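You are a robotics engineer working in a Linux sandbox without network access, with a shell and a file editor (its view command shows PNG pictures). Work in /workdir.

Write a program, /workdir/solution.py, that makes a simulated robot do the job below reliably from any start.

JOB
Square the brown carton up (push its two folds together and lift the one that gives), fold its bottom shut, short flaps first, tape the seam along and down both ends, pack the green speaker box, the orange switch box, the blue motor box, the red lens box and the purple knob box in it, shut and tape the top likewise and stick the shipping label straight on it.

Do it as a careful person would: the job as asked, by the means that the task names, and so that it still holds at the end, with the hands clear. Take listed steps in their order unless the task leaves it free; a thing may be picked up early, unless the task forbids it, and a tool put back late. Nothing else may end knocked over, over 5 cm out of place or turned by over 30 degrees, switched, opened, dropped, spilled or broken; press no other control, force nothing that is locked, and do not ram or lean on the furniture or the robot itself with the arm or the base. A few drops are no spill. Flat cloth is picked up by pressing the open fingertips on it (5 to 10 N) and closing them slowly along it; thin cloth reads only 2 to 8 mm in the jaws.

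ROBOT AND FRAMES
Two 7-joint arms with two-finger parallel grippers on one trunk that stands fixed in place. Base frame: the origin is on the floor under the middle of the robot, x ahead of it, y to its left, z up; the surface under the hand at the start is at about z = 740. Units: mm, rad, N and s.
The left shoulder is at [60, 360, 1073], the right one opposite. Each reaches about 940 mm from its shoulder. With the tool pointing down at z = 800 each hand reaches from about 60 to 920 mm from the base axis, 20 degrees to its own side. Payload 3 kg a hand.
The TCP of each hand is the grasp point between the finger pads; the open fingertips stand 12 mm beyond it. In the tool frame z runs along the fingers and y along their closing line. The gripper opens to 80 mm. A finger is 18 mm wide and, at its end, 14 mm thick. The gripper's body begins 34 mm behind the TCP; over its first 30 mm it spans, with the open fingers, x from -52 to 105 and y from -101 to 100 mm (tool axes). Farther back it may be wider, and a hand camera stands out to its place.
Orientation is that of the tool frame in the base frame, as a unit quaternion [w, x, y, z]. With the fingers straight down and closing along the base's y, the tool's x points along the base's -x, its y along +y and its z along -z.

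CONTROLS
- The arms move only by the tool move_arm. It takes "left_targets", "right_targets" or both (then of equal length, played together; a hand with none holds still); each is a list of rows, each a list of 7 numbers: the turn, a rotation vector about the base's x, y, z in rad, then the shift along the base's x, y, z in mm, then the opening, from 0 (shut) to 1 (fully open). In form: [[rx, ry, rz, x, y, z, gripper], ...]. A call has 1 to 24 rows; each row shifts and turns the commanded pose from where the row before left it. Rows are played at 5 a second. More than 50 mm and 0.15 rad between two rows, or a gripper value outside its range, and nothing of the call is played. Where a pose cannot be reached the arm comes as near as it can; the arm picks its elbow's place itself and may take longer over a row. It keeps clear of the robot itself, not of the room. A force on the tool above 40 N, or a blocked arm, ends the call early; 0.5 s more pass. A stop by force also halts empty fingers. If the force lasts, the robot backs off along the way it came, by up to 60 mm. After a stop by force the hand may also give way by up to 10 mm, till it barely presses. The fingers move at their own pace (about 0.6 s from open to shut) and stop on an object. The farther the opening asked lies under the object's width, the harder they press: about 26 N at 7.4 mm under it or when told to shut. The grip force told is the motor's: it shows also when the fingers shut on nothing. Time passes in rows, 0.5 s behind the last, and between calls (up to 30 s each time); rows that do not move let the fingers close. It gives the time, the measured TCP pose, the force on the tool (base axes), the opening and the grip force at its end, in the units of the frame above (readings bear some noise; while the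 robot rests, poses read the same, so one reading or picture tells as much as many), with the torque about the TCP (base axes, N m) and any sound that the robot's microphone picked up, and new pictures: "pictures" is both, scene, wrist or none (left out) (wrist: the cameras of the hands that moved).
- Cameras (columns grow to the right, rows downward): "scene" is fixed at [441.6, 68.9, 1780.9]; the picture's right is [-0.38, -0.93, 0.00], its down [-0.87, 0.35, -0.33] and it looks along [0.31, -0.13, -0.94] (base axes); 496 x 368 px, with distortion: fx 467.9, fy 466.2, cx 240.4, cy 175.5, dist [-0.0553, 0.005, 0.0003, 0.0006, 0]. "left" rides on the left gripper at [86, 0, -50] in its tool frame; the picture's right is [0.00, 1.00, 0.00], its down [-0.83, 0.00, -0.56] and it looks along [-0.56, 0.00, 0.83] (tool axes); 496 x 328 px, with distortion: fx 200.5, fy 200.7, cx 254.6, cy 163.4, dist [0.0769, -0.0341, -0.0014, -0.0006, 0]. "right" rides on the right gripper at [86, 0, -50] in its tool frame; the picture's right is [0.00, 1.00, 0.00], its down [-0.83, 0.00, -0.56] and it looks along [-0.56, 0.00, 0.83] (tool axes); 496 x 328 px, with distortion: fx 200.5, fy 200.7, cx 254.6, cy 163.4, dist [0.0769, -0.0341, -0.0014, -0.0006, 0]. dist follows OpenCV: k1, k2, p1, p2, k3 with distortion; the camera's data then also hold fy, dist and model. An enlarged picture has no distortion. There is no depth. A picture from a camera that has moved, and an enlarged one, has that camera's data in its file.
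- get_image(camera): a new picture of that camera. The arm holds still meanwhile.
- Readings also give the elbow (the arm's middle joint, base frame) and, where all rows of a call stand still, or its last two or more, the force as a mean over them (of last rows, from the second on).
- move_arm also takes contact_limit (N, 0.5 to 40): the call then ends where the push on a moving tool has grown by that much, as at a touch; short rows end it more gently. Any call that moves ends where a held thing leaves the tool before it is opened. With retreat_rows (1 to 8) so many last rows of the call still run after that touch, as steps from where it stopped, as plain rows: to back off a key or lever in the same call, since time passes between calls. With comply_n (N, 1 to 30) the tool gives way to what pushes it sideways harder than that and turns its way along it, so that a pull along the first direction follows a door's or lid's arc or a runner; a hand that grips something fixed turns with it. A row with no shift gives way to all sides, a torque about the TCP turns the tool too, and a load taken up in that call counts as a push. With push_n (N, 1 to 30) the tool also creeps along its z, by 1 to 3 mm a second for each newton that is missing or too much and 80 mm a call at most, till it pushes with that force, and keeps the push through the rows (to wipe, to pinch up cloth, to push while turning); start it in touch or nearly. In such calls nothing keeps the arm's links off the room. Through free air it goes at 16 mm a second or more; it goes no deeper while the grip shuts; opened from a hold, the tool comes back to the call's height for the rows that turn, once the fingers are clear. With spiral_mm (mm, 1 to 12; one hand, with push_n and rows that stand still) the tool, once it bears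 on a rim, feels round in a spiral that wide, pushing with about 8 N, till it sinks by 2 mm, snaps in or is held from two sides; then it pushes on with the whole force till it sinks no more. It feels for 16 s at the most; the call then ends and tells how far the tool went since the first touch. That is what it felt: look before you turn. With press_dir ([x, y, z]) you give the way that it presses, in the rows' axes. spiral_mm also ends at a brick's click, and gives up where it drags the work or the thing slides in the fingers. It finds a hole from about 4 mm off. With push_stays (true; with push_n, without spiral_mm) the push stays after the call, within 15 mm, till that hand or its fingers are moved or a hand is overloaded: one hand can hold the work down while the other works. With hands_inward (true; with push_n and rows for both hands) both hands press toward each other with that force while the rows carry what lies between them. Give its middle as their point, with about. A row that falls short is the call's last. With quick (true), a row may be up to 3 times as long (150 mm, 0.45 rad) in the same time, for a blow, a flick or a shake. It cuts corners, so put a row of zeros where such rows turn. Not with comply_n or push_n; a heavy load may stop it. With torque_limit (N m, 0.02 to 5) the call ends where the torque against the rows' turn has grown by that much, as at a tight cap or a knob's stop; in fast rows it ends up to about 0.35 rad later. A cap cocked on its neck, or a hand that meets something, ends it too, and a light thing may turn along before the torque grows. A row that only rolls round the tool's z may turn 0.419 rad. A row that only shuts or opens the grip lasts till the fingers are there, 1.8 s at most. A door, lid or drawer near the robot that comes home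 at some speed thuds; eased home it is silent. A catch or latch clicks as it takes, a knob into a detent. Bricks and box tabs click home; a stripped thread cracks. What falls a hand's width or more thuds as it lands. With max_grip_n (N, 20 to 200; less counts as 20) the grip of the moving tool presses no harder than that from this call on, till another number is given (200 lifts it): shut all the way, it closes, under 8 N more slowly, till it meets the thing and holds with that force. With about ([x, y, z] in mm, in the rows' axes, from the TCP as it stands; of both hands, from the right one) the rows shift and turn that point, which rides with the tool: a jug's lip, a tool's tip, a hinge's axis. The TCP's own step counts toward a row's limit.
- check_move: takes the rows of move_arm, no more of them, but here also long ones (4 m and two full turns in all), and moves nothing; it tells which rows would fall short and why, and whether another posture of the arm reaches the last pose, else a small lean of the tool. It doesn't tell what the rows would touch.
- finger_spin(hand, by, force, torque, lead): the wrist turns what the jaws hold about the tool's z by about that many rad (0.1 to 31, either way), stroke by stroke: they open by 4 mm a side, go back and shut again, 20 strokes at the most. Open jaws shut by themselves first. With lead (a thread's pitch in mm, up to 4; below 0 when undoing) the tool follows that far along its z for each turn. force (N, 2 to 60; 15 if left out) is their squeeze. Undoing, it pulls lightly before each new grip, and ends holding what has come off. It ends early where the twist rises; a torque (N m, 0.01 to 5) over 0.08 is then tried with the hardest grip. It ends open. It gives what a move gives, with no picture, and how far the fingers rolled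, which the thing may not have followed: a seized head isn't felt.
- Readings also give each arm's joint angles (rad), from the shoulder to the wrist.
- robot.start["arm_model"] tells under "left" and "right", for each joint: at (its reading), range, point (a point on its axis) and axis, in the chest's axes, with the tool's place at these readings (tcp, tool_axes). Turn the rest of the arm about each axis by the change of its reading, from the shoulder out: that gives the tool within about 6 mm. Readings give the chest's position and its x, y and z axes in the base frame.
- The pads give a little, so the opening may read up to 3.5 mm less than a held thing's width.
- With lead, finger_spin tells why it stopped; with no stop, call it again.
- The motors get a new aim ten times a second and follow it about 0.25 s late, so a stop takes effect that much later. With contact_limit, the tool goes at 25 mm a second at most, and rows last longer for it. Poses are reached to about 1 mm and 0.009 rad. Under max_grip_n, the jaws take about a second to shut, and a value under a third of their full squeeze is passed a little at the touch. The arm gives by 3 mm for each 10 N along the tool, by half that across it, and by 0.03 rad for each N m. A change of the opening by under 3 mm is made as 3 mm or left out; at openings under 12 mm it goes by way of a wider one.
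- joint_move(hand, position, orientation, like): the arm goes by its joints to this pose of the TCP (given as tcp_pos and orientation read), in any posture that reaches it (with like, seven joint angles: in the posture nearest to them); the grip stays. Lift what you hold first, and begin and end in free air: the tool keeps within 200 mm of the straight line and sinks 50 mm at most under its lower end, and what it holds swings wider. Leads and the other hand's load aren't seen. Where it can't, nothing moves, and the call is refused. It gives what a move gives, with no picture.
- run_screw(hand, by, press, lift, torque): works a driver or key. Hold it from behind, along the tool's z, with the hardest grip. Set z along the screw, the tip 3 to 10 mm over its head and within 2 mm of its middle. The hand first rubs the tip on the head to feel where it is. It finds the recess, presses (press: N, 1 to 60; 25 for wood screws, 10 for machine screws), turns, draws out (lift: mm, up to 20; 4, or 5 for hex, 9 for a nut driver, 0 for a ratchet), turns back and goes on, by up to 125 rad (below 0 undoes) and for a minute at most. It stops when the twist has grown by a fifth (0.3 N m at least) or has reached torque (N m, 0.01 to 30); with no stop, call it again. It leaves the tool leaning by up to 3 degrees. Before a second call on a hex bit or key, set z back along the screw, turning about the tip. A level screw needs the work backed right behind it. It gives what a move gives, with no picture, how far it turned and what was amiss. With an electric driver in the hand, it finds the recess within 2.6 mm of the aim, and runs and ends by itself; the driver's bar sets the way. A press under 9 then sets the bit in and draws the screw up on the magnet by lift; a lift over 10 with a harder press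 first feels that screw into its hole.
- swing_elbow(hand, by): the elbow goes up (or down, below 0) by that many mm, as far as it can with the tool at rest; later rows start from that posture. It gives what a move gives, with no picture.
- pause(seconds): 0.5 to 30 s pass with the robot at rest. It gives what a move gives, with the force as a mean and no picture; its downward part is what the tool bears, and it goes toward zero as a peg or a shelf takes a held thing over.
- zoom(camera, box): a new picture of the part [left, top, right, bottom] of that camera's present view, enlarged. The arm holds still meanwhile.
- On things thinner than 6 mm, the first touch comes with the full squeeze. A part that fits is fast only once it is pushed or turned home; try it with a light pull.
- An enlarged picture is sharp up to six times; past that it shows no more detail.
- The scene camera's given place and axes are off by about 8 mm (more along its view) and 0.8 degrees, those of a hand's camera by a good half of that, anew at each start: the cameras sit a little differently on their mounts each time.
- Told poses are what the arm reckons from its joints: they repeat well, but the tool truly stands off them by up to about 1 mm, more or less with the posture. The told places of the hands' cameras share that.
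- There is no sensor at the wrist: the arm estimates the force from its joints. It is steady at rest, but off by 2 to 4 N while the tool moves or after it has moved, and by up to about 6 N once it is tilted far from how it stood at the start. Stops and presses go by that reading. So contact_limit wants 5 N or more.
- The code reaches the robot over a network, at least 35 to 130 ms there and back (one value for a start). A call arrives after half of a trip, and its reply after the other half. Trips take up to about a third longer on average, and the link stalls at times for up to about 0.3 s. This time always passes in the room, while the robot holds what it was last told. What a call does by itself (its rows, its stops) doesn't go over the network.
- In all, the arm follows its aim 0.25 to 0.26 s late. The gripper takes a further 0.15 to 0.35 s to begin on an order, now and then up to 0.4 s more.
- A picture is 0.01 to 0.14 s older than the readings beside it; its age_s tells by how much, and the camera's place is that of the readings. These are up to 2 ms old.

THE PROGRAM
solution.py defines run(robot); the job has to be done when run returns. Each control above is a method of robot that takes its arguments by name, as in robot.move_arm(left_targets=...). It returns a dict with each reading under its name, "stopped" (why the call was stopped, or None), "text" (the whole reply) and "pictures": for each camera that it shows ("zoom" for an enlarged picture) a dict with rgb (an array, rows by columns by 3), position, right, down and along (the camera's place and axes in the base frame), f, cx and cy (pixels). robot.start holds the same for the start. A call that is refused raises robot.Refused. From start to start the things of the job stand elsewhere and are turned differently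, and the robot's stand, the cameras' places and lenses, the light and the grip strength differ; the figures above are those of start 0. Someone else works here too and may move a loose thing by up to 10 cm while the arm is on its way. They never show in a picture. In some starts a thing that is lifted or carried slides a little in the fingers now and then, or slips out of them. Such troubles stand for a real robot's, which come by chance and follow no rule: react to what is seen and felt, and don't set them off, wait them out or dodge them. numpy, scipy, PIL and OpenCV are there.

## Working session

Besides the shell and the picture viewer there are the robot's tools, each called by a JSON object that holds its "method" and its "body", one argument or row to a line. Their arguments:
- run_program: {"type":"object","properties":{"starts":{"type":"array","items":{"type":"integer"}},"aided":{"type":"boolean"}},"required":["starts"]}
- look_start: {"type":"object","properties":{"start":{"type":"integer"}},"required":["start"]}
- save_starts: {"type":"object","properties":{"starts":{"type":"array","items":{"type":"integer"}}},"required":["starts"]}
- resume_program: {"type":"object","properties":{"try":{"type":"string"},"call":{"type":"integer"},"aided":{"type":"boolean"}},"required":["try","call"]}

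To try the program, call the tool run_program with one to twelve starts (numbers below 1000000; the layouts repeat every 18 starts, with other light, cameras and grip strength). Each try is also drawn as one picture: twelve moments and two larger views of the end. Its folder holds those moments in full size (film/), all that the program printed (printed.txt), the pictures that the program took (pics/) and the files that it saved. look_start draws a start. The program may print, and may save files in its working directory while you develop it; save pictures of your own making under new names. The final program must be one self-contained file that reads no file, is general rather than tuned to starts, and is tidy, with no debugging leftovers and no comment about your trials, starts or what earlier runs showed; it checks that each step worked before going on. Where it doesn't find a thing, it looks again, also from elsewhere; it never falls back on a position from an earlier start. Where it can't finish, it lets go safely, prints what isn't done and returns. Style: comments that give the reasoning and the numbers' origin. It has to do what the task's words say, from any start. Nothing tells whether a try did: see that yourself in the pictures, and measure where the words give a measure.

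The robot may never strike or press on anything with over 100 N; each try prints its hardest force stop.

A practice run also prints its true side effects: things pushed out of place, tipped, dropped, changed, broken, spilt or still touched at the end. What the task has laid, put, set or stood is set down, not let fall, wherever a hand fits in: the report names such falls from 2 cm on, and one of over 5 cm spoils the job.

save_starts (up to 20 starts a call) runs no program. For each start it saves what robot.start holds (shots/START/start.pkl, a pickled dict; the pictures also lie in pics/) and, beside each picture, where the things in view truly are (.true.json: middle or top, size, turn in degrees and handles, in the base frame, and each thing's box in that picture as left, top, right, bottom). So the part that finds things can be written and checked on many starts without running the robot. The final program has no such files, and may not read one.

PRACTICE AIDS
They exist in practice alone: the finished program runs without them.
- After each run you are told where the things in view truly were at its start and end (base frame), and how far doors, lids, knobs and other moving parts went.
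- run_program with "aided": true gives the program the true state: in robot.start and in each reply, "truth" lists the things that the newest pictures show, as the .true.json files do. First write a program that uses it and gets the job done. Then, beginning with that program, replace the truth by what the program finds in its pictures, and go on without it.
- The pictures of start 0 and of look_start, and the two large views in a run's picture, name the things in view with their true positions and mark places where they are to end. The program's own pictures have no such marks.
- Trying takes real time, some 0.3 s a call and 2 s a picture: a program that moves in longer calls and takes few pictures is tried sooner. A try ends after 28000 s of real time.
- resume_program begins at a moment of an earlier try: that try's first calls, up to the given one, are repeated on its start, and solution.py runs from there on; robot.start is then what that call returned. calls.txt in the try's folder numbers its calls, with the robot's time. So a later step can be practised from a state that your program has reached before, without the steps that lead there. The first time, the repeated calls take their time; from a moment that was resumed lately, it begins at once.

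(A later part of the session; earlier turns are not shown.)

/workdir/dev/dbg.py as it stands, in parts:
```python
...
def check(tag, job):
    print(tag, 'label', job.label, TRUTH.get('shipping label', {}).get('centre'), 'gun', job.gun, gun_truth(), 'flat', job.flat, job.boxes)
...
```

View /workdir/tmp/m.png

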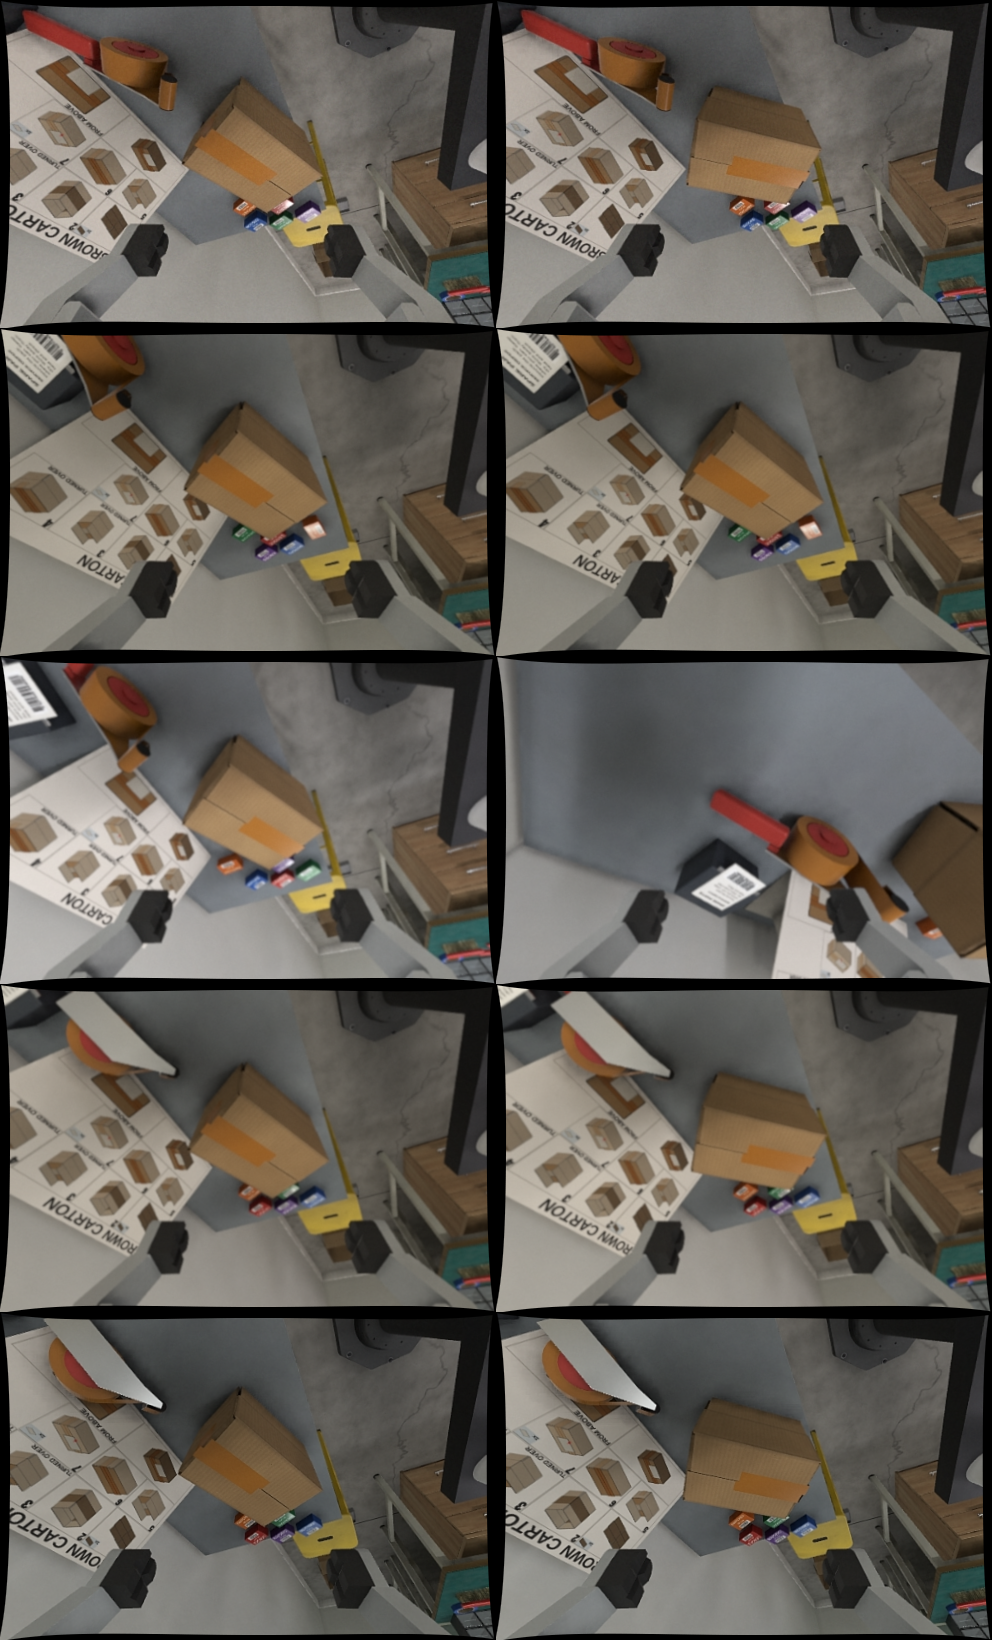

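```bash
cd /workdir
for s in 0 1 13 7; do echo "--- $s"; grep -B1 -A2 -E "^   ! [0-9]+  \[" runs/063_start$s/log.txt | grep -v "^--" | cut -c1-210 | head -12; done; echo; for s in 0 1 4; do grep -B2 -A4 "has moved" runs/063_start$s/log.txt | sed -E 's/L \[[^]]*\] R \[[^]]*\]//' | cut -c1-150; echo; done
```

```text
--- 0
80 blue L [ 0.4 -0.5 -1.8] R [-0.4 -1.6 -0.3]  [871.7 199.2  72.8] [ 872.  200.  757. -108.    0.] [-69.3  40.    0. ]
   ! 82  ['row 7 (row 7: the arm is stretched; short by 4.0 mm and 0.07 rad)']
      left [870.6 199.4 909.3] F [-1.6  0.3 -1.7] T [ 0.1 -0.2  0.1] q 0.23 1.31 0.2 0.43 -0.6 1.36 -1.67
      right [ 670.  -300.4 1060. ] F [-0.4 -0.6 -0.8] T [0.1 0.1 0.1] q 0.03 0.2 0.07 1.83 -0.02 1.11 0.1
Starting this step again: a move was cut short (out of reach)
   ! 84  ['row 1 (row 1: the arm is stretched; short by 10.0 mm and 0.0 rad)']
      left [859.4 183.  983.3] F [-0.8  0.5 -0.7] T [ 0.1 -0.2  0. ] q 0.27 1.21 0.16 0.42 -0.55 1.46 -1.7
      right [ 669.9 -300.2 1060.1] F [-0.2 -3.1  0.2] T [0.3 0.1 0.1] q 0.03 0.2 0.07 1.83 -0.02 1.11 0.1
--- 1
78 blue L [0.8 1.9 0.4] R [-5.4 -1.   2. ]  [814.1 321.2 -55.6] [817. 321. 757. 123.   0.] [-69.3 -40.    0. ]
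   ! 83  ['row 2 (row 2: the arm is stretched; short by 8.0 mm and 0.0 rad)']
      left [810.8 322.2 785.9] F [0.7 1.4 0.4] T [-0.2  0.1 -0. ] q 0.19 1.38 -0.18 0.54 -0.13 1.48 -0.85
      right [ 670.  -300.5 1060.1] F [-3.7 -1.2  0.3] T [ 0.1 -0.3  0.1] q 0.02 0.2 0.09 1.83 -0.02 1.1 0.11
Starting this step again: a move was cut short (out of reach)
   ! 84  ['row 3 (row 3: the arm is stretched; short by 13.0 mm and 0.0 rad)']
      left [812.9 316.  808.1] F [0.7 2.  0.3] T [-0.2  0.1 -0. ] q 0.19 1.38 -0.18 0.49 -0.13 1.53 -0.86
      right [ 670.3 -300.1 1060.1] F [-2.5 -1.3  0.4] T [ 0.1 -0.2  0.1] q 0.02 0.2 0.09 1.83 -0.02 1.1 0.11
   ! 85  ['row 4 (row 4: the arm is stretched; short by 32.0 mm and 0.0 rad)']
      left [810.8 316.4 946.1] F [1.5 0.8 0.5] T [-0.1  0.2 -0.1] q 0.23 1.2 -0.29 0.48 -0.04 1.71 -0.93
      right [ 670.1 -300.1 1060.1] F [-1.7 -1.8  1.1] T [ 0.2 -0.1  0.2] q 0.02 0.2 0.09 1.83 -0.02 1.1 0.11
   ! 86  ['row 1 (row 1: the arm is stretched; short by 10.0 mm and 0.0 rad)']
--- 13
232 gun gripped L [-1.4 -1.8  6.4] R [ 2.2 -0.7  2.7]  21.8
   ! 235  ['row 5 (row 5: joint 2, 7 at its end (1 is at the shoulder); short by 7.0 mm and 0.105 rad)']
      left [628.7  77.3 934.7] F [-0.5 -1.   6.7] T [ 0. -0. -0.] q 0.23 0.34 0.2 2.11 1.58 0.49 0.98
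      right [ 699.2 -381.4 1058.2] F [ 2.  -0.1 -3.6] T [-0.2 -0.  -0.1] q -1.32 1.72 1.9 2.01 -1.62 1.36 -3.64
320 lifted L [-1.3  0.2  4.9] R [ 5.9  0.6 -3.8] heard: snap piv -0.2 h [-45.2   0.3   0.7]
   ! 328  ['row 1 (row 1: joint 7 at its end (1 is at the shoulder); short by 10.0 mm and 0.0 rad)']
      left [ 626.2   78.2 1084.2] F [-0.1 -1.2 -1.9] T [ 0.1  0.1 -0.1] q 0.21 0.06 0.19 2.13 1.2 0.6 1.45
      right [ 735.8 -582.1  990.1] F [ 3.5  0.7 -0.5] T [ 0.2  0.1 -0.1] q 0.73 1.11 -1.43 1.77 1.54 1.11 2.07
390 gun gripped L [-0.1 -0.5  4.8] R [ 2.6 -1.   1. ]  22.1
   ! 393  ['row 5 (row 5: joint 2, 7 at its end (1 is at the shoulder); short by 6.0 mm and 0.087 rad)']
      left [619.7  71.2 933.2] F [-0.4 -0.2  4.9] T [-0.2  0.  -0.1] q 0.16 0.33 0.31 2.13 1.66 0.41 0.95
      right [ 701.1 -380.7 1058.1] F [ 3.6  0.3 -4.2] T [-0.2  0.5  0.1] q -1.31 1.72 1.89 2.0 -1.61 1.36 -3.64
--- 7
923 see L [ 1.3  0.  -2.2] R [-0.6  0.6  1.3]  0 [678.2 -20.8 107.4  95.   69.8 -54.2 -53.9] 0.91 0.80 0.92 0.79 Bbf=89 Btf=-51 fbf=89 ftf=-53 lbf=89 ltf=60 lw=87 rbf=89 rtf=57 | [676.5 -20.  793. ] [604. -45.]
   ! 924  ['row 13 (row 13: the arm is stretched; short by 8.0 mm and 0.052 rad)', 'row 13 (row 13: the arm would meet the other arm; short by 15.0 mm and 0.052 rad)']
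      left [820.5  64.5 968.6] F [-0.4 -0.3 -0.7] T [ 0.1 -0.  -0.1] q 0.28 1.14 0.31 0.56 -0.35 1.39 -2.33
      right [636.1 -42.4 958. ] F [0.2 1.7 2.7] T [-0.2  0.1  0. ] q 0.36 0.42 0.16 1.82 -0.1 0.84 0.2
      right [635.5 -42.2 958.4] F [0.9 1.6 3.5] T [-0.1  0.1  0.1] q 0.36 0.42 0.16 1.82 -0.1 0.84 0.2
   ! 926  ['row 5 (row 5: the arm would meet the other arm; short by 12.0 mm and 0.0 rad)']
      left [817.6  62.3 986.6] F [-0.2 -0.4 -1.1] T [ 0.2 -0.1 -0.2] q 0.24 1.18 0.53 0.48 -0.56 1.46 -2.3
      right [ 633.2  -43.4 1006.8] F [ 0.2  1.  -0.7] T [-0.   0.   0.1] q -0.56 1.21 1.6 1.7 -1.26 1.5 0.78
   ! 927  ['row 1 (row 1: the arm would meet the other arm; short by 33.0 mm and 0.0 rad)']
      left [817.5  62.2 986.6] F [-0.2 -0.4 -1.1] T [ 0.2 -0.1 -0.2] q 0.24 1.18 0.53 0.48 -0.56 1.46 -2.3
      right [ 633.1  -43.4 1006.6] F [ 0.1  0.9 -0.7] T [-0.   0.   0.1] q -0.56 1.21 1.6 1.7 -1.26 1.5 0.78
   ! 928  ['row 1 (row 1: the arm would meet the other arm; short by 13.0 mm and 0.0 rad)']

133 search   red box (array([729.8, 174.5,  62.3]), 1.0)
133 red   [729.8 174.5  62.3] [731. 175. 757.  62.   0.] [0. 0. 0.]
Starting this step again: the red box has moved
145 search   red box (array([761.5, 222. ,  63.6]), 1.0)
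145 red   [761.5 222.   63.6] [762. 222. 757.  63.   0.] [0. 0. 0.]
160 search   orange box (array([642.9,  30.5,  52.6]), 1.0)
160 orange   [642.9  30.5  52.6] [644.  31. 757.  52.   0.] [0. 0. 0.]

23 search   purple box (array([794.9, 166.1,  -7.8]), 1.0)
23 purple   [794.9 166.1  -7.8] [797. 166. 757.  -8.   0.] [0. 0. 0.]
Starting this step again: the purple box has moved
36 search   purple box (array([792. , 231. ,  -7.2]), 1.0)
36 purple   [792.  231.   -7.2] [795. 231. 757.  -7.   0.] [0. 0. 0.]
51 search   blue box (array([825.9, 325.8, -60.7]), 1.0)
51 blue   [825.9 325.8 -60.7] [828. 326. 757. 119.   0.] [-69.3 -40.    0. ]

83 search   purple box (array([765.4, 206.4, 100.2]), 1.0)
83 purple   [765.4 206.4 100.2] [765. 206. 757. 100.   0.] [0. 0. 0.]
Starting this step again: the purple box has moved
95 search   purple box (array([683. , 165.6, -77.3]), 1.0)
95 purple   [683.  165.6 -77.3] [682. 166. 757. 102.   0.] [0. 0. 0.]
== step 2 from call 106 t 167.3
114 see   0 [696.  -22.  -90.5] 0.86 Bbf=0 Btf=0 fbf=0 ftf=0 lbf=0 ltf=0 lw=2 rbf=0 | [694.  -98.  746.5] [695. -23.] yaw -91.0
```

```bash
cd /workdir; f() { sed -E 's/L \[[^]]*\] R \[[^]]*\]//' | tr -s ' ' | cut -c1-${1:-200}; }; for s in 2 4; do sed -n '/== step 4/,$p' runs/063_start$s/log.txt | grep see | f 150; done; echo; for s in 1 5 7 9 13; do grep " tape \[" runs/063_start$s/log.txt | head -3| f; done; echo; sed -n '/== step 7/,$p' runs/063_start0/log.txt | head -7 | f 220;  sed -n '/== step 8/,/== step 9/p' runs/063_start7/log.txt | grep -v search | tail -22 | f 190
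```

```text
151 see 0 [659.8 -1.8 113.9 38.5 95. -0.7 0.4] 0.89 0.85 0.84 0.78 Bbf=0 Btf=0 fbf=0 ftf=0 lbf=100 ltf=0 lw=87 rbf=100 rtf=0 | [660.5 1. 866. ] [589. 
163 see 0 [660.1 -1.1 113.4 38.3 95.1 -0.7 0.3] 0.88 0.88 0.89 0.89 Bbf=0 Btf=0 fbf=0 ftf=0 lbf=99 ltf=0 lw=87 rbf=100 rtf=0 | [661. 1. 866.] [589. -2
175 see 0 [660.5 -2.5 112.9 38.5 95. -0.9 0.5] 0.90 0.90 0.90 0.90 Bbf=0 Btf=0 fbf=0 ftf=0 lbf=100 ltf=0 lw=87 rbf=101 rtf=0 | [661. 1. 866.] [589. -2
187 see 0 [660.6 -2.7 112.2 39.5 91.2 -0.9 0.6] 0.91 0.91 0.91 0.91 Bbf=0 Btf=0 fbf=0 ftf=0 lbf=101 ltf=0 lw=87 rbf=102 rtf=0 | [662. 0. 866.] [590. -
215 see 0 [666.4 1.9 114.3 31.6 51.9 1.1 -0.3] 0.90 0.85 0.90 0.86 Bbf=0 Btf=0 fbf=0 ftf=0 lbf=89 ltf=0 lw=88 rbf=91 rtf=0 | [665. 2.5 866. ] [594. -2
227 see 0 [666.8 1.7 113.7 39.5 477.2 0.9 -0.3] 0.91 0.91 0.91 0.91 Bbf=0 Btf=0 fbf=0 ftf=0 lbf=91 ltf=0 lw=88 rbf=92 rtf=0 | [665.5 2.5 866. ] [594. 
239 see 0 [666.6 0.6 113.3 38.1 95.4 0.5 0.3] 0.88 0.89 0.89 0.90 Bbf=0 Btf=0 fbf=0 ftf=0 lbf=91 ltf=0 lw=87 rbf=94 rtf=0 | [665.5 2. 866. ] [594. -26
251 see 0 [666.6 0.1 113.2 38.6 88. 0.3 0.4] 0.91 0.91 0.91 0.91 Bbf=0 Btf=0 fbf=0 ftf=0 lbf=103 ltf=0 lw=87 rbf=103 rtf=0 | [666. 1.5 866. ] [594. -2

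332 tape [17 14 12 9 6 4 3 1 1 0 1 1 26 26 26]
411 tape [18 13 11 8 6 4 2 2 0 0 1 1 25 26 25]
490 tape [17 14 10 9 6 4 1 1 0 1 1 1 28 27 26]
288 tape [16 12 10 7 5 3 1 0 0 0 0 1 26 26 26]
366 tape [16 13 10 8 5 3 2 0 0 0 0 1 26 26 26]
446 tape [16 12 10 7 5 3 1 1 0 0 1 2 28 27 26]
243 tape [20 16 14 11 9 6 5 5 4 4 4 5 24 23 23]
329 tape [17 12 10 8 6 3 3 1 1 1 2 3 23 21 22]
412 tape [18 15 13 10 8 7 6 5 5 5 5 6 23 22 22]
271 tape [12 9 6 3 1 0 -1 -1 -1 0 0 0 26 25 26]
349 tape [13 9 6 4 2 0 0 -1 -1 0 0 1 26 25 25]
427 tape [12 9 6 4 2 0 0 0 0 0 0 1 26 25 25]
259 tape [-6 -7 0 3 2 0 -1 7 -1 -5 0 6 0 0 0]
338 tape [33 32 32 32 32 32 33 32 33 33 31 27 28 26 27]
417 tape [ 0 0 0 0 0 0 0 0 15 31 32 33 -1 1 0]

== step 7 from call 859 t 1548.8
 ! 860 stopped in row 14 (left hand): the force on the tool passed its limit at 45 N (the readings are from after the []
 left [615.2 94.7 924.3] F [-0.2 1.4 0.2] T [-0.1 -0.1 0. ] q 0.23 0.37 0.22 1.98 -0.11 0.77 -0.6
 right [ 711.7 -102.4 900.3] F [-2.7 -1.2 -1.4] T [ 0.1 -0.3 -0. ] q 0.16 0.67 0.26 1.57 -0.19 0.93 -1.55
Starting this step again: a move was cut short (stopped in row 14 (left hand): the force on the tool passed its limit at 45 N (the readings are from after the stop); the commanded pose is now the measured one)
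876 see 0 [662.3 -2.9 116.2 15.7 -18.8 1.6 0.3] 0.90 0.90 Bbf=90 Btf=0 fbf=89 ftf=0 lbf=89 ltf=-17 lw=87 rbf=89 rtf=12 | [661.5 -3.5 792.5] [594. -40.] yaw 116.0
 ! 877 stopped in row 13 (left hand): the force on the tool passed its limit at 46 N (the readings are from after the []
 ! 812 stopped in row 2 (left hand): the force on the tool passed its limit at 40 N (the readings are from after the []
 left [692.8 279.9 789.1] F [-1.4 2. -0.7] T [ 0.1 -0.2 -0.2] q -0.34 0.77 0.35 1.86 -2.12 0.09 -1.32
 right [ 639. -298.8 1080.8] F [0. 0.8 2. ] T [-0.1 0. 0.2] q -0.04 0.08 0.06 1.97 0.35 1.08 -1.62
Starting this step again: a move was cut short (stopped in row 2 (left hand): the force on the tool passed its limit at 40 N (the readings are from after the stop); the commanded pose is now
826 see 0 [669.1 -12.3 112.7 -70.7 -63.7 -56.3 -52.4] 0.93 Bbf=89 Btf=-51 fbf=89 ftf=-53 lbf=89 ltf=-63 lw=87 rbf=89 rtf=-68 | [667.5 -11. 793. ] [597. -42.] yaw 112.0
833 packed blue False [ 691. 278. 757. -155. 0.]
836 blue [690.1 279.4 26.9] [ 691. 278. 757. -155. 0.] [20. 0. 0.]
845 blue [706.3 279.2 26.1] [ 707. 278. 757. -156. 0.] [20. 0. 0.]
854 blue [725.2 278.2 25.5] [ 725. 277. 757. -156. 0.] [0. 0. 0.]
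862 glance [675.8 -20.8 107.2 -68.6 -63.2 -50.7 -53.7] 0.91 Bbf=89 Btf=-51 fbf=89 ftf=-53 lbf=89 ltf=-63 lw=87 rbf=89 rtf=-68 | [673.5 -20.5 793. ] [601. -46.] yaw 107.0
864 down [684.3 -6.6 777.3] 50.0
868 packed blue True [ 684. -7. 763. -159. 4.]
872 red [713.8 386.3 -65.4] [712. 387. 757. 113. 0.] [0. 0. 0.]
880 glance [678.5 -19.2 106.7 -69.4 -63.2 -51.3 -54.6] 0.94 Bbf=89 Btf=-51 fbf=89 ftf=-53 lbf=89 ltf=-63 lw=87 rbf=89 rtf=-68 | [676. -18.5 793. ] [603. -43.] yaw 107.0
882 down [661.2 40.6 820. ] 48.6
886 packed red True [660. 48. 799. 22. 1.]
890 purple [804.8 366.8 26.7] [ 805. 366. 757. -155. 0.] [0. 0. 0.]
898 glance [678.1 -19.2 106.9 -68.5 -63.2 -51.5 -54.3] 0.87 Bbf=89 Btf=-51 fbf=89 ftf=-53 lbf=89 ltf=-63 lw=87 rbf=89 rtf=-68 | [676. -18.5 793. ] [603. -43.] yaw 107.0
900 down [701.1 -55.2 820.7] 49.0
904 packed purple True [ 700. -51. 792. -161. 49.]
911 see 0 [677.5 -20.1 107.4 -17. -63.4 -55.6 -52.8] 0.79 Bbf=89 Btf=-51 fbf=89 ftf=-53 lbf=89 ltf=-63 lw=87 rbf=89 rtf=-68 | [676. -18.5 793. ] [603. -43.] yaw 107.0
== step 9 from call 911 t 1618.2
```

```bash
cd /workdir; wc -l src/*.py dev/*.py; cat dev/b.sh; cat src/a_core.py
```

```text
   213 src/a_core.py
   229 src/b_eyes.py
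   318 src/c_carton.py
   130 src/d_tape.py
   188 src/e_boxes.py
    79 src/f_label.py
   328 src/g_job.py
    96 dev/dbg.py
    17 dev/e1.py
    18 dev/e10.py
    25 dev/e11.py
    20 dev/e12.py
    20 dev/e13.py
    32 dev/e14.py
    20 dev/e15.py
    23 dev/e16.py
    18 dev/e17.py
    21 dev/e18.py
    14 dev/e19.py
    18 dev/e2.py
    12 dev/e20.py
    15 dev/e21.py
    31 dev/e22.py
    16 dev/e23.py
    21 dev/e24.py
    29 dev/e25.py
    29 dev/e26.py
    34 dev/e27.py
    13 dev/e28.py
     5 dev/e29.py
    50 dev/e3.py
    12 dev/e30.py
     8 dev/e31.py
     8 dev/e32.py
    11 dev/e33.py
    16 dev/e4.py
    18 dev/e5.py
    11 dev/e6.py
    19 dev/e7.py
    45 dev/e8.py
    54 dev/e9.py
    44 dev/kin.py
   114 dev/lib0.py
    73 dev/mock.py
    39 dev/plan.py
    13 dev/x.py
  2567 total
#!/bin/bash
# b.sh "args of drive" -> dev build of solution.py
cd /workdir; printf '\n\ndef run(robot):\n    drive(robot, %s)\n' "$1" > tmp/run.py
dev/mk.sh src/a_core.py src/b_eyes.py src/c_carton.py src/d_tape.py src/e_boxes.py src/f_label.py src/g_job.py dev/dbg.py ${2} tmp/run.py
import itertools

import cv2
import numpy as np
from scipy.ndimage import map_coordinates
from scipy.optimize import least_squares
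from scipy.spatial.transform import Rotation

EX, EY, EZ = np.eye(3)
HANDS = ("left", "right")
SIDE = {"left": 1, "right": -1}
SHOULDER = {hand: np.array([60.0, 360.0 * SIDE[hand], 1073.0]) for hand in HANDS}
TABLE = 740.0
HOME_JOINTS = 0.1, 0.2, 0.05, 1.85, 0, 1.1, 0.25


class Trouble(Exception):
    """Something did not go as planned."""


# ---------------------------------------------------------------- geometry

def vec(*values):
    return np.array(values, float)


def level(point, z=0):
    """The point moved plumb to a height."""
    return vec(point[0], point[1], z)


def unit(v):
    return np.asarray(v, float) / np.linalg.norm(v)


def sind(deg):
    return np.sin(np.radians(deg))


def cosd(deg):
    return np.cos(np.radians(deg))


def heading(deg):
    """Level unit vector, so many degrees to the left of straight ahead."""
    return vec(cosd(deg), sind(deg), 0)


def bearing_of(v):
    return np.degrees(np.arctan2(v[1], v[0]))


def wrap(deg, period=360):
    return (deg + period / 2) % period - period / 2


def turn(axis, deg):
    return Rotation.from_rotvec(unit(axis) * np.radians(deg)).as_matrix()


def tool(along, camera_side):
    """Tool axes with the fingers along one direction and the camera toward another."""
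    z = unit(along)
    x = unit(camera_side - z * np.dot(camera_side, z))
    return np.column_stack([x, np.cross(z, x), z])


def upright(camera_side, pitch=0):
    """Fingers down, then swung toward the camera's side by pitch degrees."""
    return tool(-EZ * cosd(pitch) + camera_side * sind(pitch),
                camera_side * cosd(pitch) + EZ * sind(pitch))


def placed(point, axes, part, grip=None):
    """The waypoint that puts a part of the tool (given in tool axes) on a point."""
    return point - axes @ part, axes, grip


def both(pose, *stops):
    """Waypoints for both hands from one rule, pose(hand, *stop)."""
    return {hand: [pose(hand, *stop) for stop in stops] for hand in HANDS}


# ---------------------------------------------------------------- the arms

class Arms:
    """Moves both hands through waypoints (position, axes, opening) and keeps the readings."""

    def __init__(self, robot):
        self.robot = robot
        self.reading = robot.start
        self.sounds = ""
        self.aim = {}
        self.grip = {}
        for hand in HANDS:
            self.grip[hand] = min(1.0, self.width(hand) / 80)
            self.aim[hand] = (self.position(hand), self.axes(hand))

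    def call(self, control, **arguments):
        try:
            reply = getattr(self.robot, control)(**arguments)
        except self.robot.Refused as refusal:
            raise Trouble("the robot refused: %s" % refusal)
        return self.note(reply)

    def note(self, reply):
        if "left_tcp_pos" in reply:
            self.reading = reply
        self.sounds += "".join(line for line in reply["text"].split("\n") if line.startswith("heard"))
        return reply

    def position(self, hand):
        return vec(*self.reading[hand + "_tcp_pos"])

    def axes(self, hand):
        w, x, y, z = self.reading[hand + "_orientation"]
        return Rotation.from_quat([x, y, z, w]).as_matrix()

    def force(self, hand):
        return vec(*(self.reading.get(hand + "_mean force") or self.reading[hand + "_contact_force"]))

    def width(self, hand):
        return self.reading[hand + "_grip_width"]

    def holds(self, hand, least):
        """Whether the jaws are shut on something at least that thick."""
        return self.grip[hand] == 0 and self.width(hand) > least

    def move(self, left=None, right=None, step=45, swing=0.14, may_stop=False, **options):
        """Play waypoints, both hands in step. None in a waypoint keeps what was.
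        Returns False if a touch or the arm's reach ended the move, where that is allowed."""
        ways = {hand: way for hand, way in zip(HANDS, (left, right)) if way}
        rows = {hand: [] for hand in ways}
        for k in range(max(map(len, ways.values()))):
            legs = {}
            for hand, way in ways.items():
                point, axes, grip = (tuple(way[k]) + (None,))[:3] if k < len(way) else (None,) * 3
                old_point, old_axes = self.aim[hand]
                point = old_point if point is None else point
                axes = old_axes if axes is None else axes
                if grip is not None:
                    self.grip[hand] = grip
                legs[hand] = np.r_[Rotation.from_matrix(axes @ old_axes.T).as_rotvec(), point - old_point]
                self.aim[hand] = (point, axes)
            count = max(1, *(int(np.ceil(max(np.linalg.norm(leg[:3]) / swing, np.linalg.norm(leg[3:]) / step)))
                             for leg in legs.values()))
            for hand, leg in legs.items():
                rows[hand] += [(leg / count).tolist() + [float(self.grip[hand])]] * count
        for first in range(0, len(rows[hand]), 24):
            targets = {hand + "_targets": rows[hand][first:first + 24] for hand in rows}
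            if not self.went_through(self.call("move_arm", pictures="none", **targets, **options), ways, may_stop):
                return False
        return True

    def went_through(self, reply, hands, may_stop=False):
        if not reply["stopped"] and "out of reach" not in reply["text"]:
            return True
        for hand in hands:
            self.aim[hand] = (self.position(hand), self.axes(hand))
        if not may_stop:
            raise Trouble("a move was cut short (%s)" % (reply["stopped"] or "out of reach"))
        return False

    def one(self, hand, *way, **options):
        return self.move(**{hand: way}, **options)

    def shift(self, hand, by, grip=None, **options):
        return self.one(hand, (self.aim[hand][0] + by, None, grip), **options)

    def set_grip(self, hand, grip):
        self.one(hand, (None, None, grip), (None, None), (None, None))

    def rest(self, seconds=0.5):
        self.call("pause", seconds=seconds)

    def posture(self, hand, point, axes, joints):
        """Go by the joints into a known posture: the elbow drifts in straight moves."""
        x, y, z, w = Rotation.from_matrix(axes).as_quat().tolist()
        reply = self.call("joint_move", hand=hand, position=point.tolist(), orientation=[w, x, y, z], like=list(joints))
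        self.aim[hand] = (point, axes)
        self.went_through(reply, [hand])

    def rise(self, hand, height, grip=None):
        """Go straight up to a height, if the hand is not above it already."""
        if self.aim[hand][0][2] < height - 1:
            self.one(hand, (level(self.aim[hand][0], height), None), may_stop=True)
        if grip not in (None, self.grip[hand]):
            self.one(hand, (None, None, grip))

    def home(self, *hands):
        """Raise the hands, unwind their wrists and bring them to the robot's sides, elbows up."""
        for hand in hands:
            point, axes = self.aim[hand]
            place = vec(670, 300 * SIDE[hand], 1060)
            roll = np.degrees(self.reading[hand + "_joint angles"][6] - HOME_JOINTS[6]) * SIDE[hand]
            high = level(point, max(point[2], 1000))
            self.one(hand, (high, axes), *[(high + (place - high) * part, axes @ turn(EZ, roll * part)) for part in (0.33, 0.67, 1)],
                     (place, upright(-EX)), may_stop=True)
            self.posture(hand, place, upright(-EX), HOME_JOINTS)

    def draw_back(self):
        """Set down what is held, take the hands out along their fingers and bring them home."""
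        for hand in HANDS:
            if self.holds(hand, 15):
                self.one(hand, (level(self.aim[hand][0], TABLE + 30), None), step=10, contact_limit=10, may_stop=True)
            if self.holds(hand, 1.5):
                self.set_grip(hand, min(1.0, (self.width(hand) + 16) / 80))
            if self.aim[hand][0][2] < 1000:
                self.shift(hand, self.aim[hand][1][:, 2] * -50 + EZ * 10, step=12, may_stop=True)
        for hand in HANDS:
            self.rise(hand, 1020)
        # The hand that is further over on its own side makes way for the other.
        self.home(*sorted(HANDS, key=lambda hand: -SIDE[hand] * self.aim[hand][0][1]))
```

```bash
cd /workdir; cat src/b_eyes.py
```

```text
# ---------------------------------------------------------------- seeing

CAMERA, CAMERA_LEAN = vec(86, 0, -50), 34.2   # a hand camera's place on the tool, and its lean to the fingers


def looking(target, bearing, tilt, distance):
    """The waypoint from which a hand's camera faces a bearing and sees a point, tilt degrees off plumb."""
    sight = heading(bearing) * sind(tilt) - EZ * cosd(tilt)
    return placed(target - sight * distance, upright(-heading(bearing), CAMERA_LEAN - tilt), CAMERA, 1.0)


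class View:
    """One picture of a hand's camera, freed of distortion."""

    def __init__(self, hand, picture):
        self.hand = hand
        self.lens = np.array([[picture["f"], 0, picture["cx"]], [0, picture["fy"], picture["cy"]], [0, 0, 1]])
        self.rgb = cv2.undistort(np.asarray(picture["rgb"]), self.lens, vec(*picture["dist"]))
        self.told = vec(*picture["position"]), np.column_stack([picture[k] for k in ("right", "down", "along")])
        self.place, self.axes = self.told
        # Known pixels: inside the picture and clear of the open fingers in its lowest third.
        self.known = cv2.erode(self.rgb.any(axis=2).astype(np.uint8), np.ones((5, 5)), borderValue=0) > 0
        for side in (1, -1):
            finger = vec((68, 64), (112, 64), (215, 175), (110, 175), (68, 110)) * (side, 1) + self.lens[:2, 2]
            self.known &= cv2.fillPoly(np.zeros(self.known.shape), [finger.astype(np.int32)], 1) == 0

    def mount(self, error):
        """Allow for how the camera sits on its mount: a shift and a turn, in its own axes."""
        place, axes = self.told
        self.place, self.axes = place + axes @ error[:3], axes @ Rotation.from_rotvec(error[3:]).as_matrix()
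        return self

    def project(self, points):
        seen = (points - self.place) @ self.axes @ self.lens.T
        return seen[..., :2] / np.maximum(seen[..., 2:], 1)

    def rays(self, pixels):
        return np.c_[pixels, np.ones(len(pixels))] @ np.linalg.inv(self.lens).T @ self.axes.T

    def on_level(self, pixels, z):
        rays = self.rays(pixels)
        return self.place + rays * (z - self.place[2]) / np.minimum(rays[:, 2:], -0.05)


def calibrate(views):
    """How both cameras sit on their mounts. Two rays to one spot of the room must meet."""
    sift, spots = cv2.SIFT_create(contrastThreshold=0.02), []
    for view in views:
        keys, looks = sift.detectAndCompute(cv2.cvtColor(view.rgb, cv2.COLOR_RGB2GRAY), view.known.astype(np.uint8))
        spots.append((vec(*[key.pt for key in keys]), looks))
    pairs = []
    for i, j in itertools.combinations(range(len(views)), 2):
        same = np.array([(a.queryIdx, a.trainIdx) for a, b in cv2.BFMatcher().knnMatch(spots[i][1], spots[j][1], k=2)
                         if a.distance < 0.75 * b.distance])
        if len(same) > 5:
            pairs.append((views[i], views[j], spots[i][0][same[:, 0]], spots[j][0][same[:, 1]]))
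    # The mounts are good to about 3 mm and 0.3 degrees on each axis: that is the unit of the unknowns.
    spread = np.repeat([3, np.radians(0.3)], 3)

    def misses(errors):
        for view in views:
            view.mount(errors.reshape(2, 6)[HANDS.index(view.hand)] * spread)
        pixels = []
        for one, other, here, there in pairs:
            a, b, base = one.rays(here), other.rays(there), unit(other.place - one.place)
            slope = np.hypot(np.linalg.norm(np.cross(base, a), axis=1), np.linalg.norm(np.cross(base, b), axis=1))
            pixels.append(np.cross(a, b) @ base / slope * one.lens[0, 0])
        return np.concatenate(pixels)

    errors = np.zeros(12)
    for scale in (2, 1, 0.4):
        weights = 1 / (1 + (misses(errors) / scale) ** 2)
        errors = least_squares(lambda e: np.r_[misses(e) * weights / scale / 2, e], errors).x
    misses(errors)
    return dict(zip(HANDS, errors.reshape(2, 6) * spread))


# Hue (degrees, from and to) and saturation (percent, from and to) of each colour.
COLOURS = {"green": (95, 165, 30, 100), "orange": (12, 26, 58, 100), "blue": (205, 242, 38, 100),
           "red": (-18, 11, 42, 100), "purple": (252, 305, 28, 100), "brown": (20, 42, 32, 100)}


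def coloured(view, colour):
    hue, saturation, value = np.moveaxis(cv2.cvtColor(cv2.GaussianBlur(view.rgb, (3, 3), 0.7).astype(np.float32),
                                                      cv2.COLOR_RGB2HSV), 2, 0)
    first, last, least, most = COLOURS[colour]
    return ((hue - first) % 360 < last - first) & (least < saturation * 100) & (saturation * 100 <= most) & (value > 22)


def blobs(mask, smallest=25):
    closed = cv2.morphologyEx(mask.astype(np.uint8), cv2.MORPH_CLOSE, np.ones((3, 3)))
    found = cv2.findContours(closed, cv2.RETR_EXTERNAL, cv2.CHAIN_APPROX_NONE)[0]
    return [blob for blob in found if cv2.contourArea(blob) >= smallest]


def filled(view, shapes):
    mask = np.zeros(view.known.shape, np.uint8)
    for shape in shapes:
        cv2.fillPoly(mask, [shape], 1)
    return mask


def depth_map(mask):
    """For each pixel, how far inside the mask it lies; below zero outside."""
    inside, outside = (cv2.distanceTransform(m, cv2.DIST_L2, cv2.DIST_MASK_PRECISE) for m in (mask, 1 - mask))
    return np.clip(inside.astype(float) - outside + 0.5 - mask, -60, 60)


def sample(image, pixels):
    return map_coordinates(image, [pixels[..., 1], pixels[..., 0]], order=1, mode="nearest")


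def outline(view, parts):
    """Points on the outline of a thing made of convex parts, as weights on the parts' corners."""
    pixels = view.project(np.vstack(parts))
    corner, weights, hulls, first = np.eye(len(pixels)), [], [], 0
    for part in parts:
        hull = first + cv2.convexHull(pixels[first:first + len(part)].astype(np.float32), returnPoints=False)[:, 0]
        hulls.append(np.round(pixels[hull]).astype(np.int32))
        for a, b in zip(hull, np.roll(hull, 1)):
            count = int(min(np.linalg.norm(pixels[a] - pixels[b]), 400) / 3) + 1
            weights += [corner[a] * t + corner[b] * (1 - t) for t in (np.arange(count) + 0.5) / count]
        first += len(part)
    weights = np.array(weights)
    at, whole = view.project(weights @ np.vstack(parts)), filled(view, blobs(filled(view, hulls)))
    return weights[(sample(depth_map(whole), at) < 1.6) & (sample(view.known * 1.0, at) > 0.99)]


def fit(views, masks, shape, guess, scales=(6, 2, 1)):
    """Lay the outline of shape(numbers) on the edge of the masks.
    Gives the numbers, and the share of the outline that lies within 2 pixels of an edge."""
    maps, numbers = [depth_map(mask) for mask in masks], np.r_[guess, 0.0]
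    for scale in scales:
        outlines = [outline(view, shape(numbers[:-1])) for view in views]
        if sum(map(len, outlines)) < 15:
            return guess, 0.0

        def misses(trial):
            # The last number takes up the blur, which makes a mask a little too fat or too thin.
            corners = np.vstack(shape(trial[:-1]))
            off = [sample(m, view.project(w @ corners)) - np.tanh(trial[-1]) for view, m, w in zip(views, maps, outlines)]
            return np.concatenate(off + [(trial - np.r_[guess, 0]) * 0.01])

        found = least_squares(misses, numbers, loss="cauchy", f_scale=scale, max_nfev=25)
        numbers = found.x
    return numbers[:-1], float(np.mean(abs(found.fun[:-len(numbers)]) < 2))


def block(xs, ys, zs):
    return vec(*itertools.product(xs, ys, zs))


def posed(parts, x, y, yaw):
    return [part @ turn(EZ, yaw).T + (x, y, 0) for part in parts]


def best_fit(views, masks, shape, guesses, enough=0.85):
    """The best fit from several first guesses, which are tried until one is good enough."""
    best = None, 0.0
    for guess in guesses:
        best = best_of([best, fit(views, masks, shape, vec(*guess))])
        if best[1] > enough:
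            break
    return best


def best_of(fits):
    return max(fits, key=lambda found: found[1], default=(None, 0.0))


def middle_of(view, blob, z):
    moments = cv2.moments(blob)
    return view.on_level(vec((moments["m10"], moments["m01"])) / moments["m00"], z)[0]


class Eyes:
    """Takes pictures with the hands' cameras."""

    def __init__(self, arms):
        self.arms = arms
        self.errors = {hand: np.zeros(6) for hand in HANDS}

    def view(self, hand):
        picture = self.arms.call("get_image", camera=hand)["pictures"][hand]
        return View(hand, picture).mount(self.errors[hand])

    def survey(self):
        """Look over the whole table with both hands, and calibrate their cameras on the way."""
        def pose(hand, x, y, z, bearing, tilt, distance):
            return looking(vec(x, y * SIDE[hand], z), bearing * SIDE[hand], tilt, distance)

        stops = ((800, 330, 740, 35, 35, 430), (760, 260, 740, 0, 30, 480), (900, 150, 800, 0, 55, 400),
                 (820, 60, 740, -40, 35, 430), (760, 40, 740, -80, 30, 400))
        for hand in reversed(HANDS):
            self.arms.posture(hand, *pose(hand, *stops[0])[:2], (0.15, 0.25, 0.05, 1.8, 0, 1.05, 0.8))
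        views = []
        for stop in stops:
            self.arms.move(**both(pose, stop))
            views += [self.view(hand) for hand in HANDS]
        self.errors = calibrate(views)
        return views

    def overview(self, point, bearing, tilt):
        """Raise the hands and look at a point from its left and its right."""
        self.arms.home(*HANDS)
        self.arms.move(**{hand: [looking(point, -bearing * SIDE[hand], tilt, 400)] for hand in HANDS}, may_stop=True)
        return [self.view(hand) for hand in HANDS]

    def search(self, hand, finder, near, name, good=0.8):
        """Look toward a place, from one side after another, until the finder is sure.
        Every view is well off plumb: from straight above, the lamps' glare washes out colours."""
        best = None, 0.0
        for twist, tilt, distance in ((0, 36, 330), (-35, 36, 330), (30, 45, 360), (-10, 30, 520)):
            bearing = bearing_of(near - SHOULDER[hand]) + twist * SIDE[hand]
            self.arms.rise(hand, 960, 1.0)
            try:
                self.arms.posture(hand, *looking(near, bearing, tilt, distance)[:2], HOME_JOINTS)
            except Trouble:
                continue
            view = self.view(hand)
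            best = best_of([best, finder(view)]); say(self.arms, 'search', name, best)
            if best[1] > good:
                break
            if best[1] > 0.3:
                near = level(best[0], near[2])
        if best[1] < 0.5:
            raise Trouble("the %s is not to be seen" % name)
        return best[0], view
```

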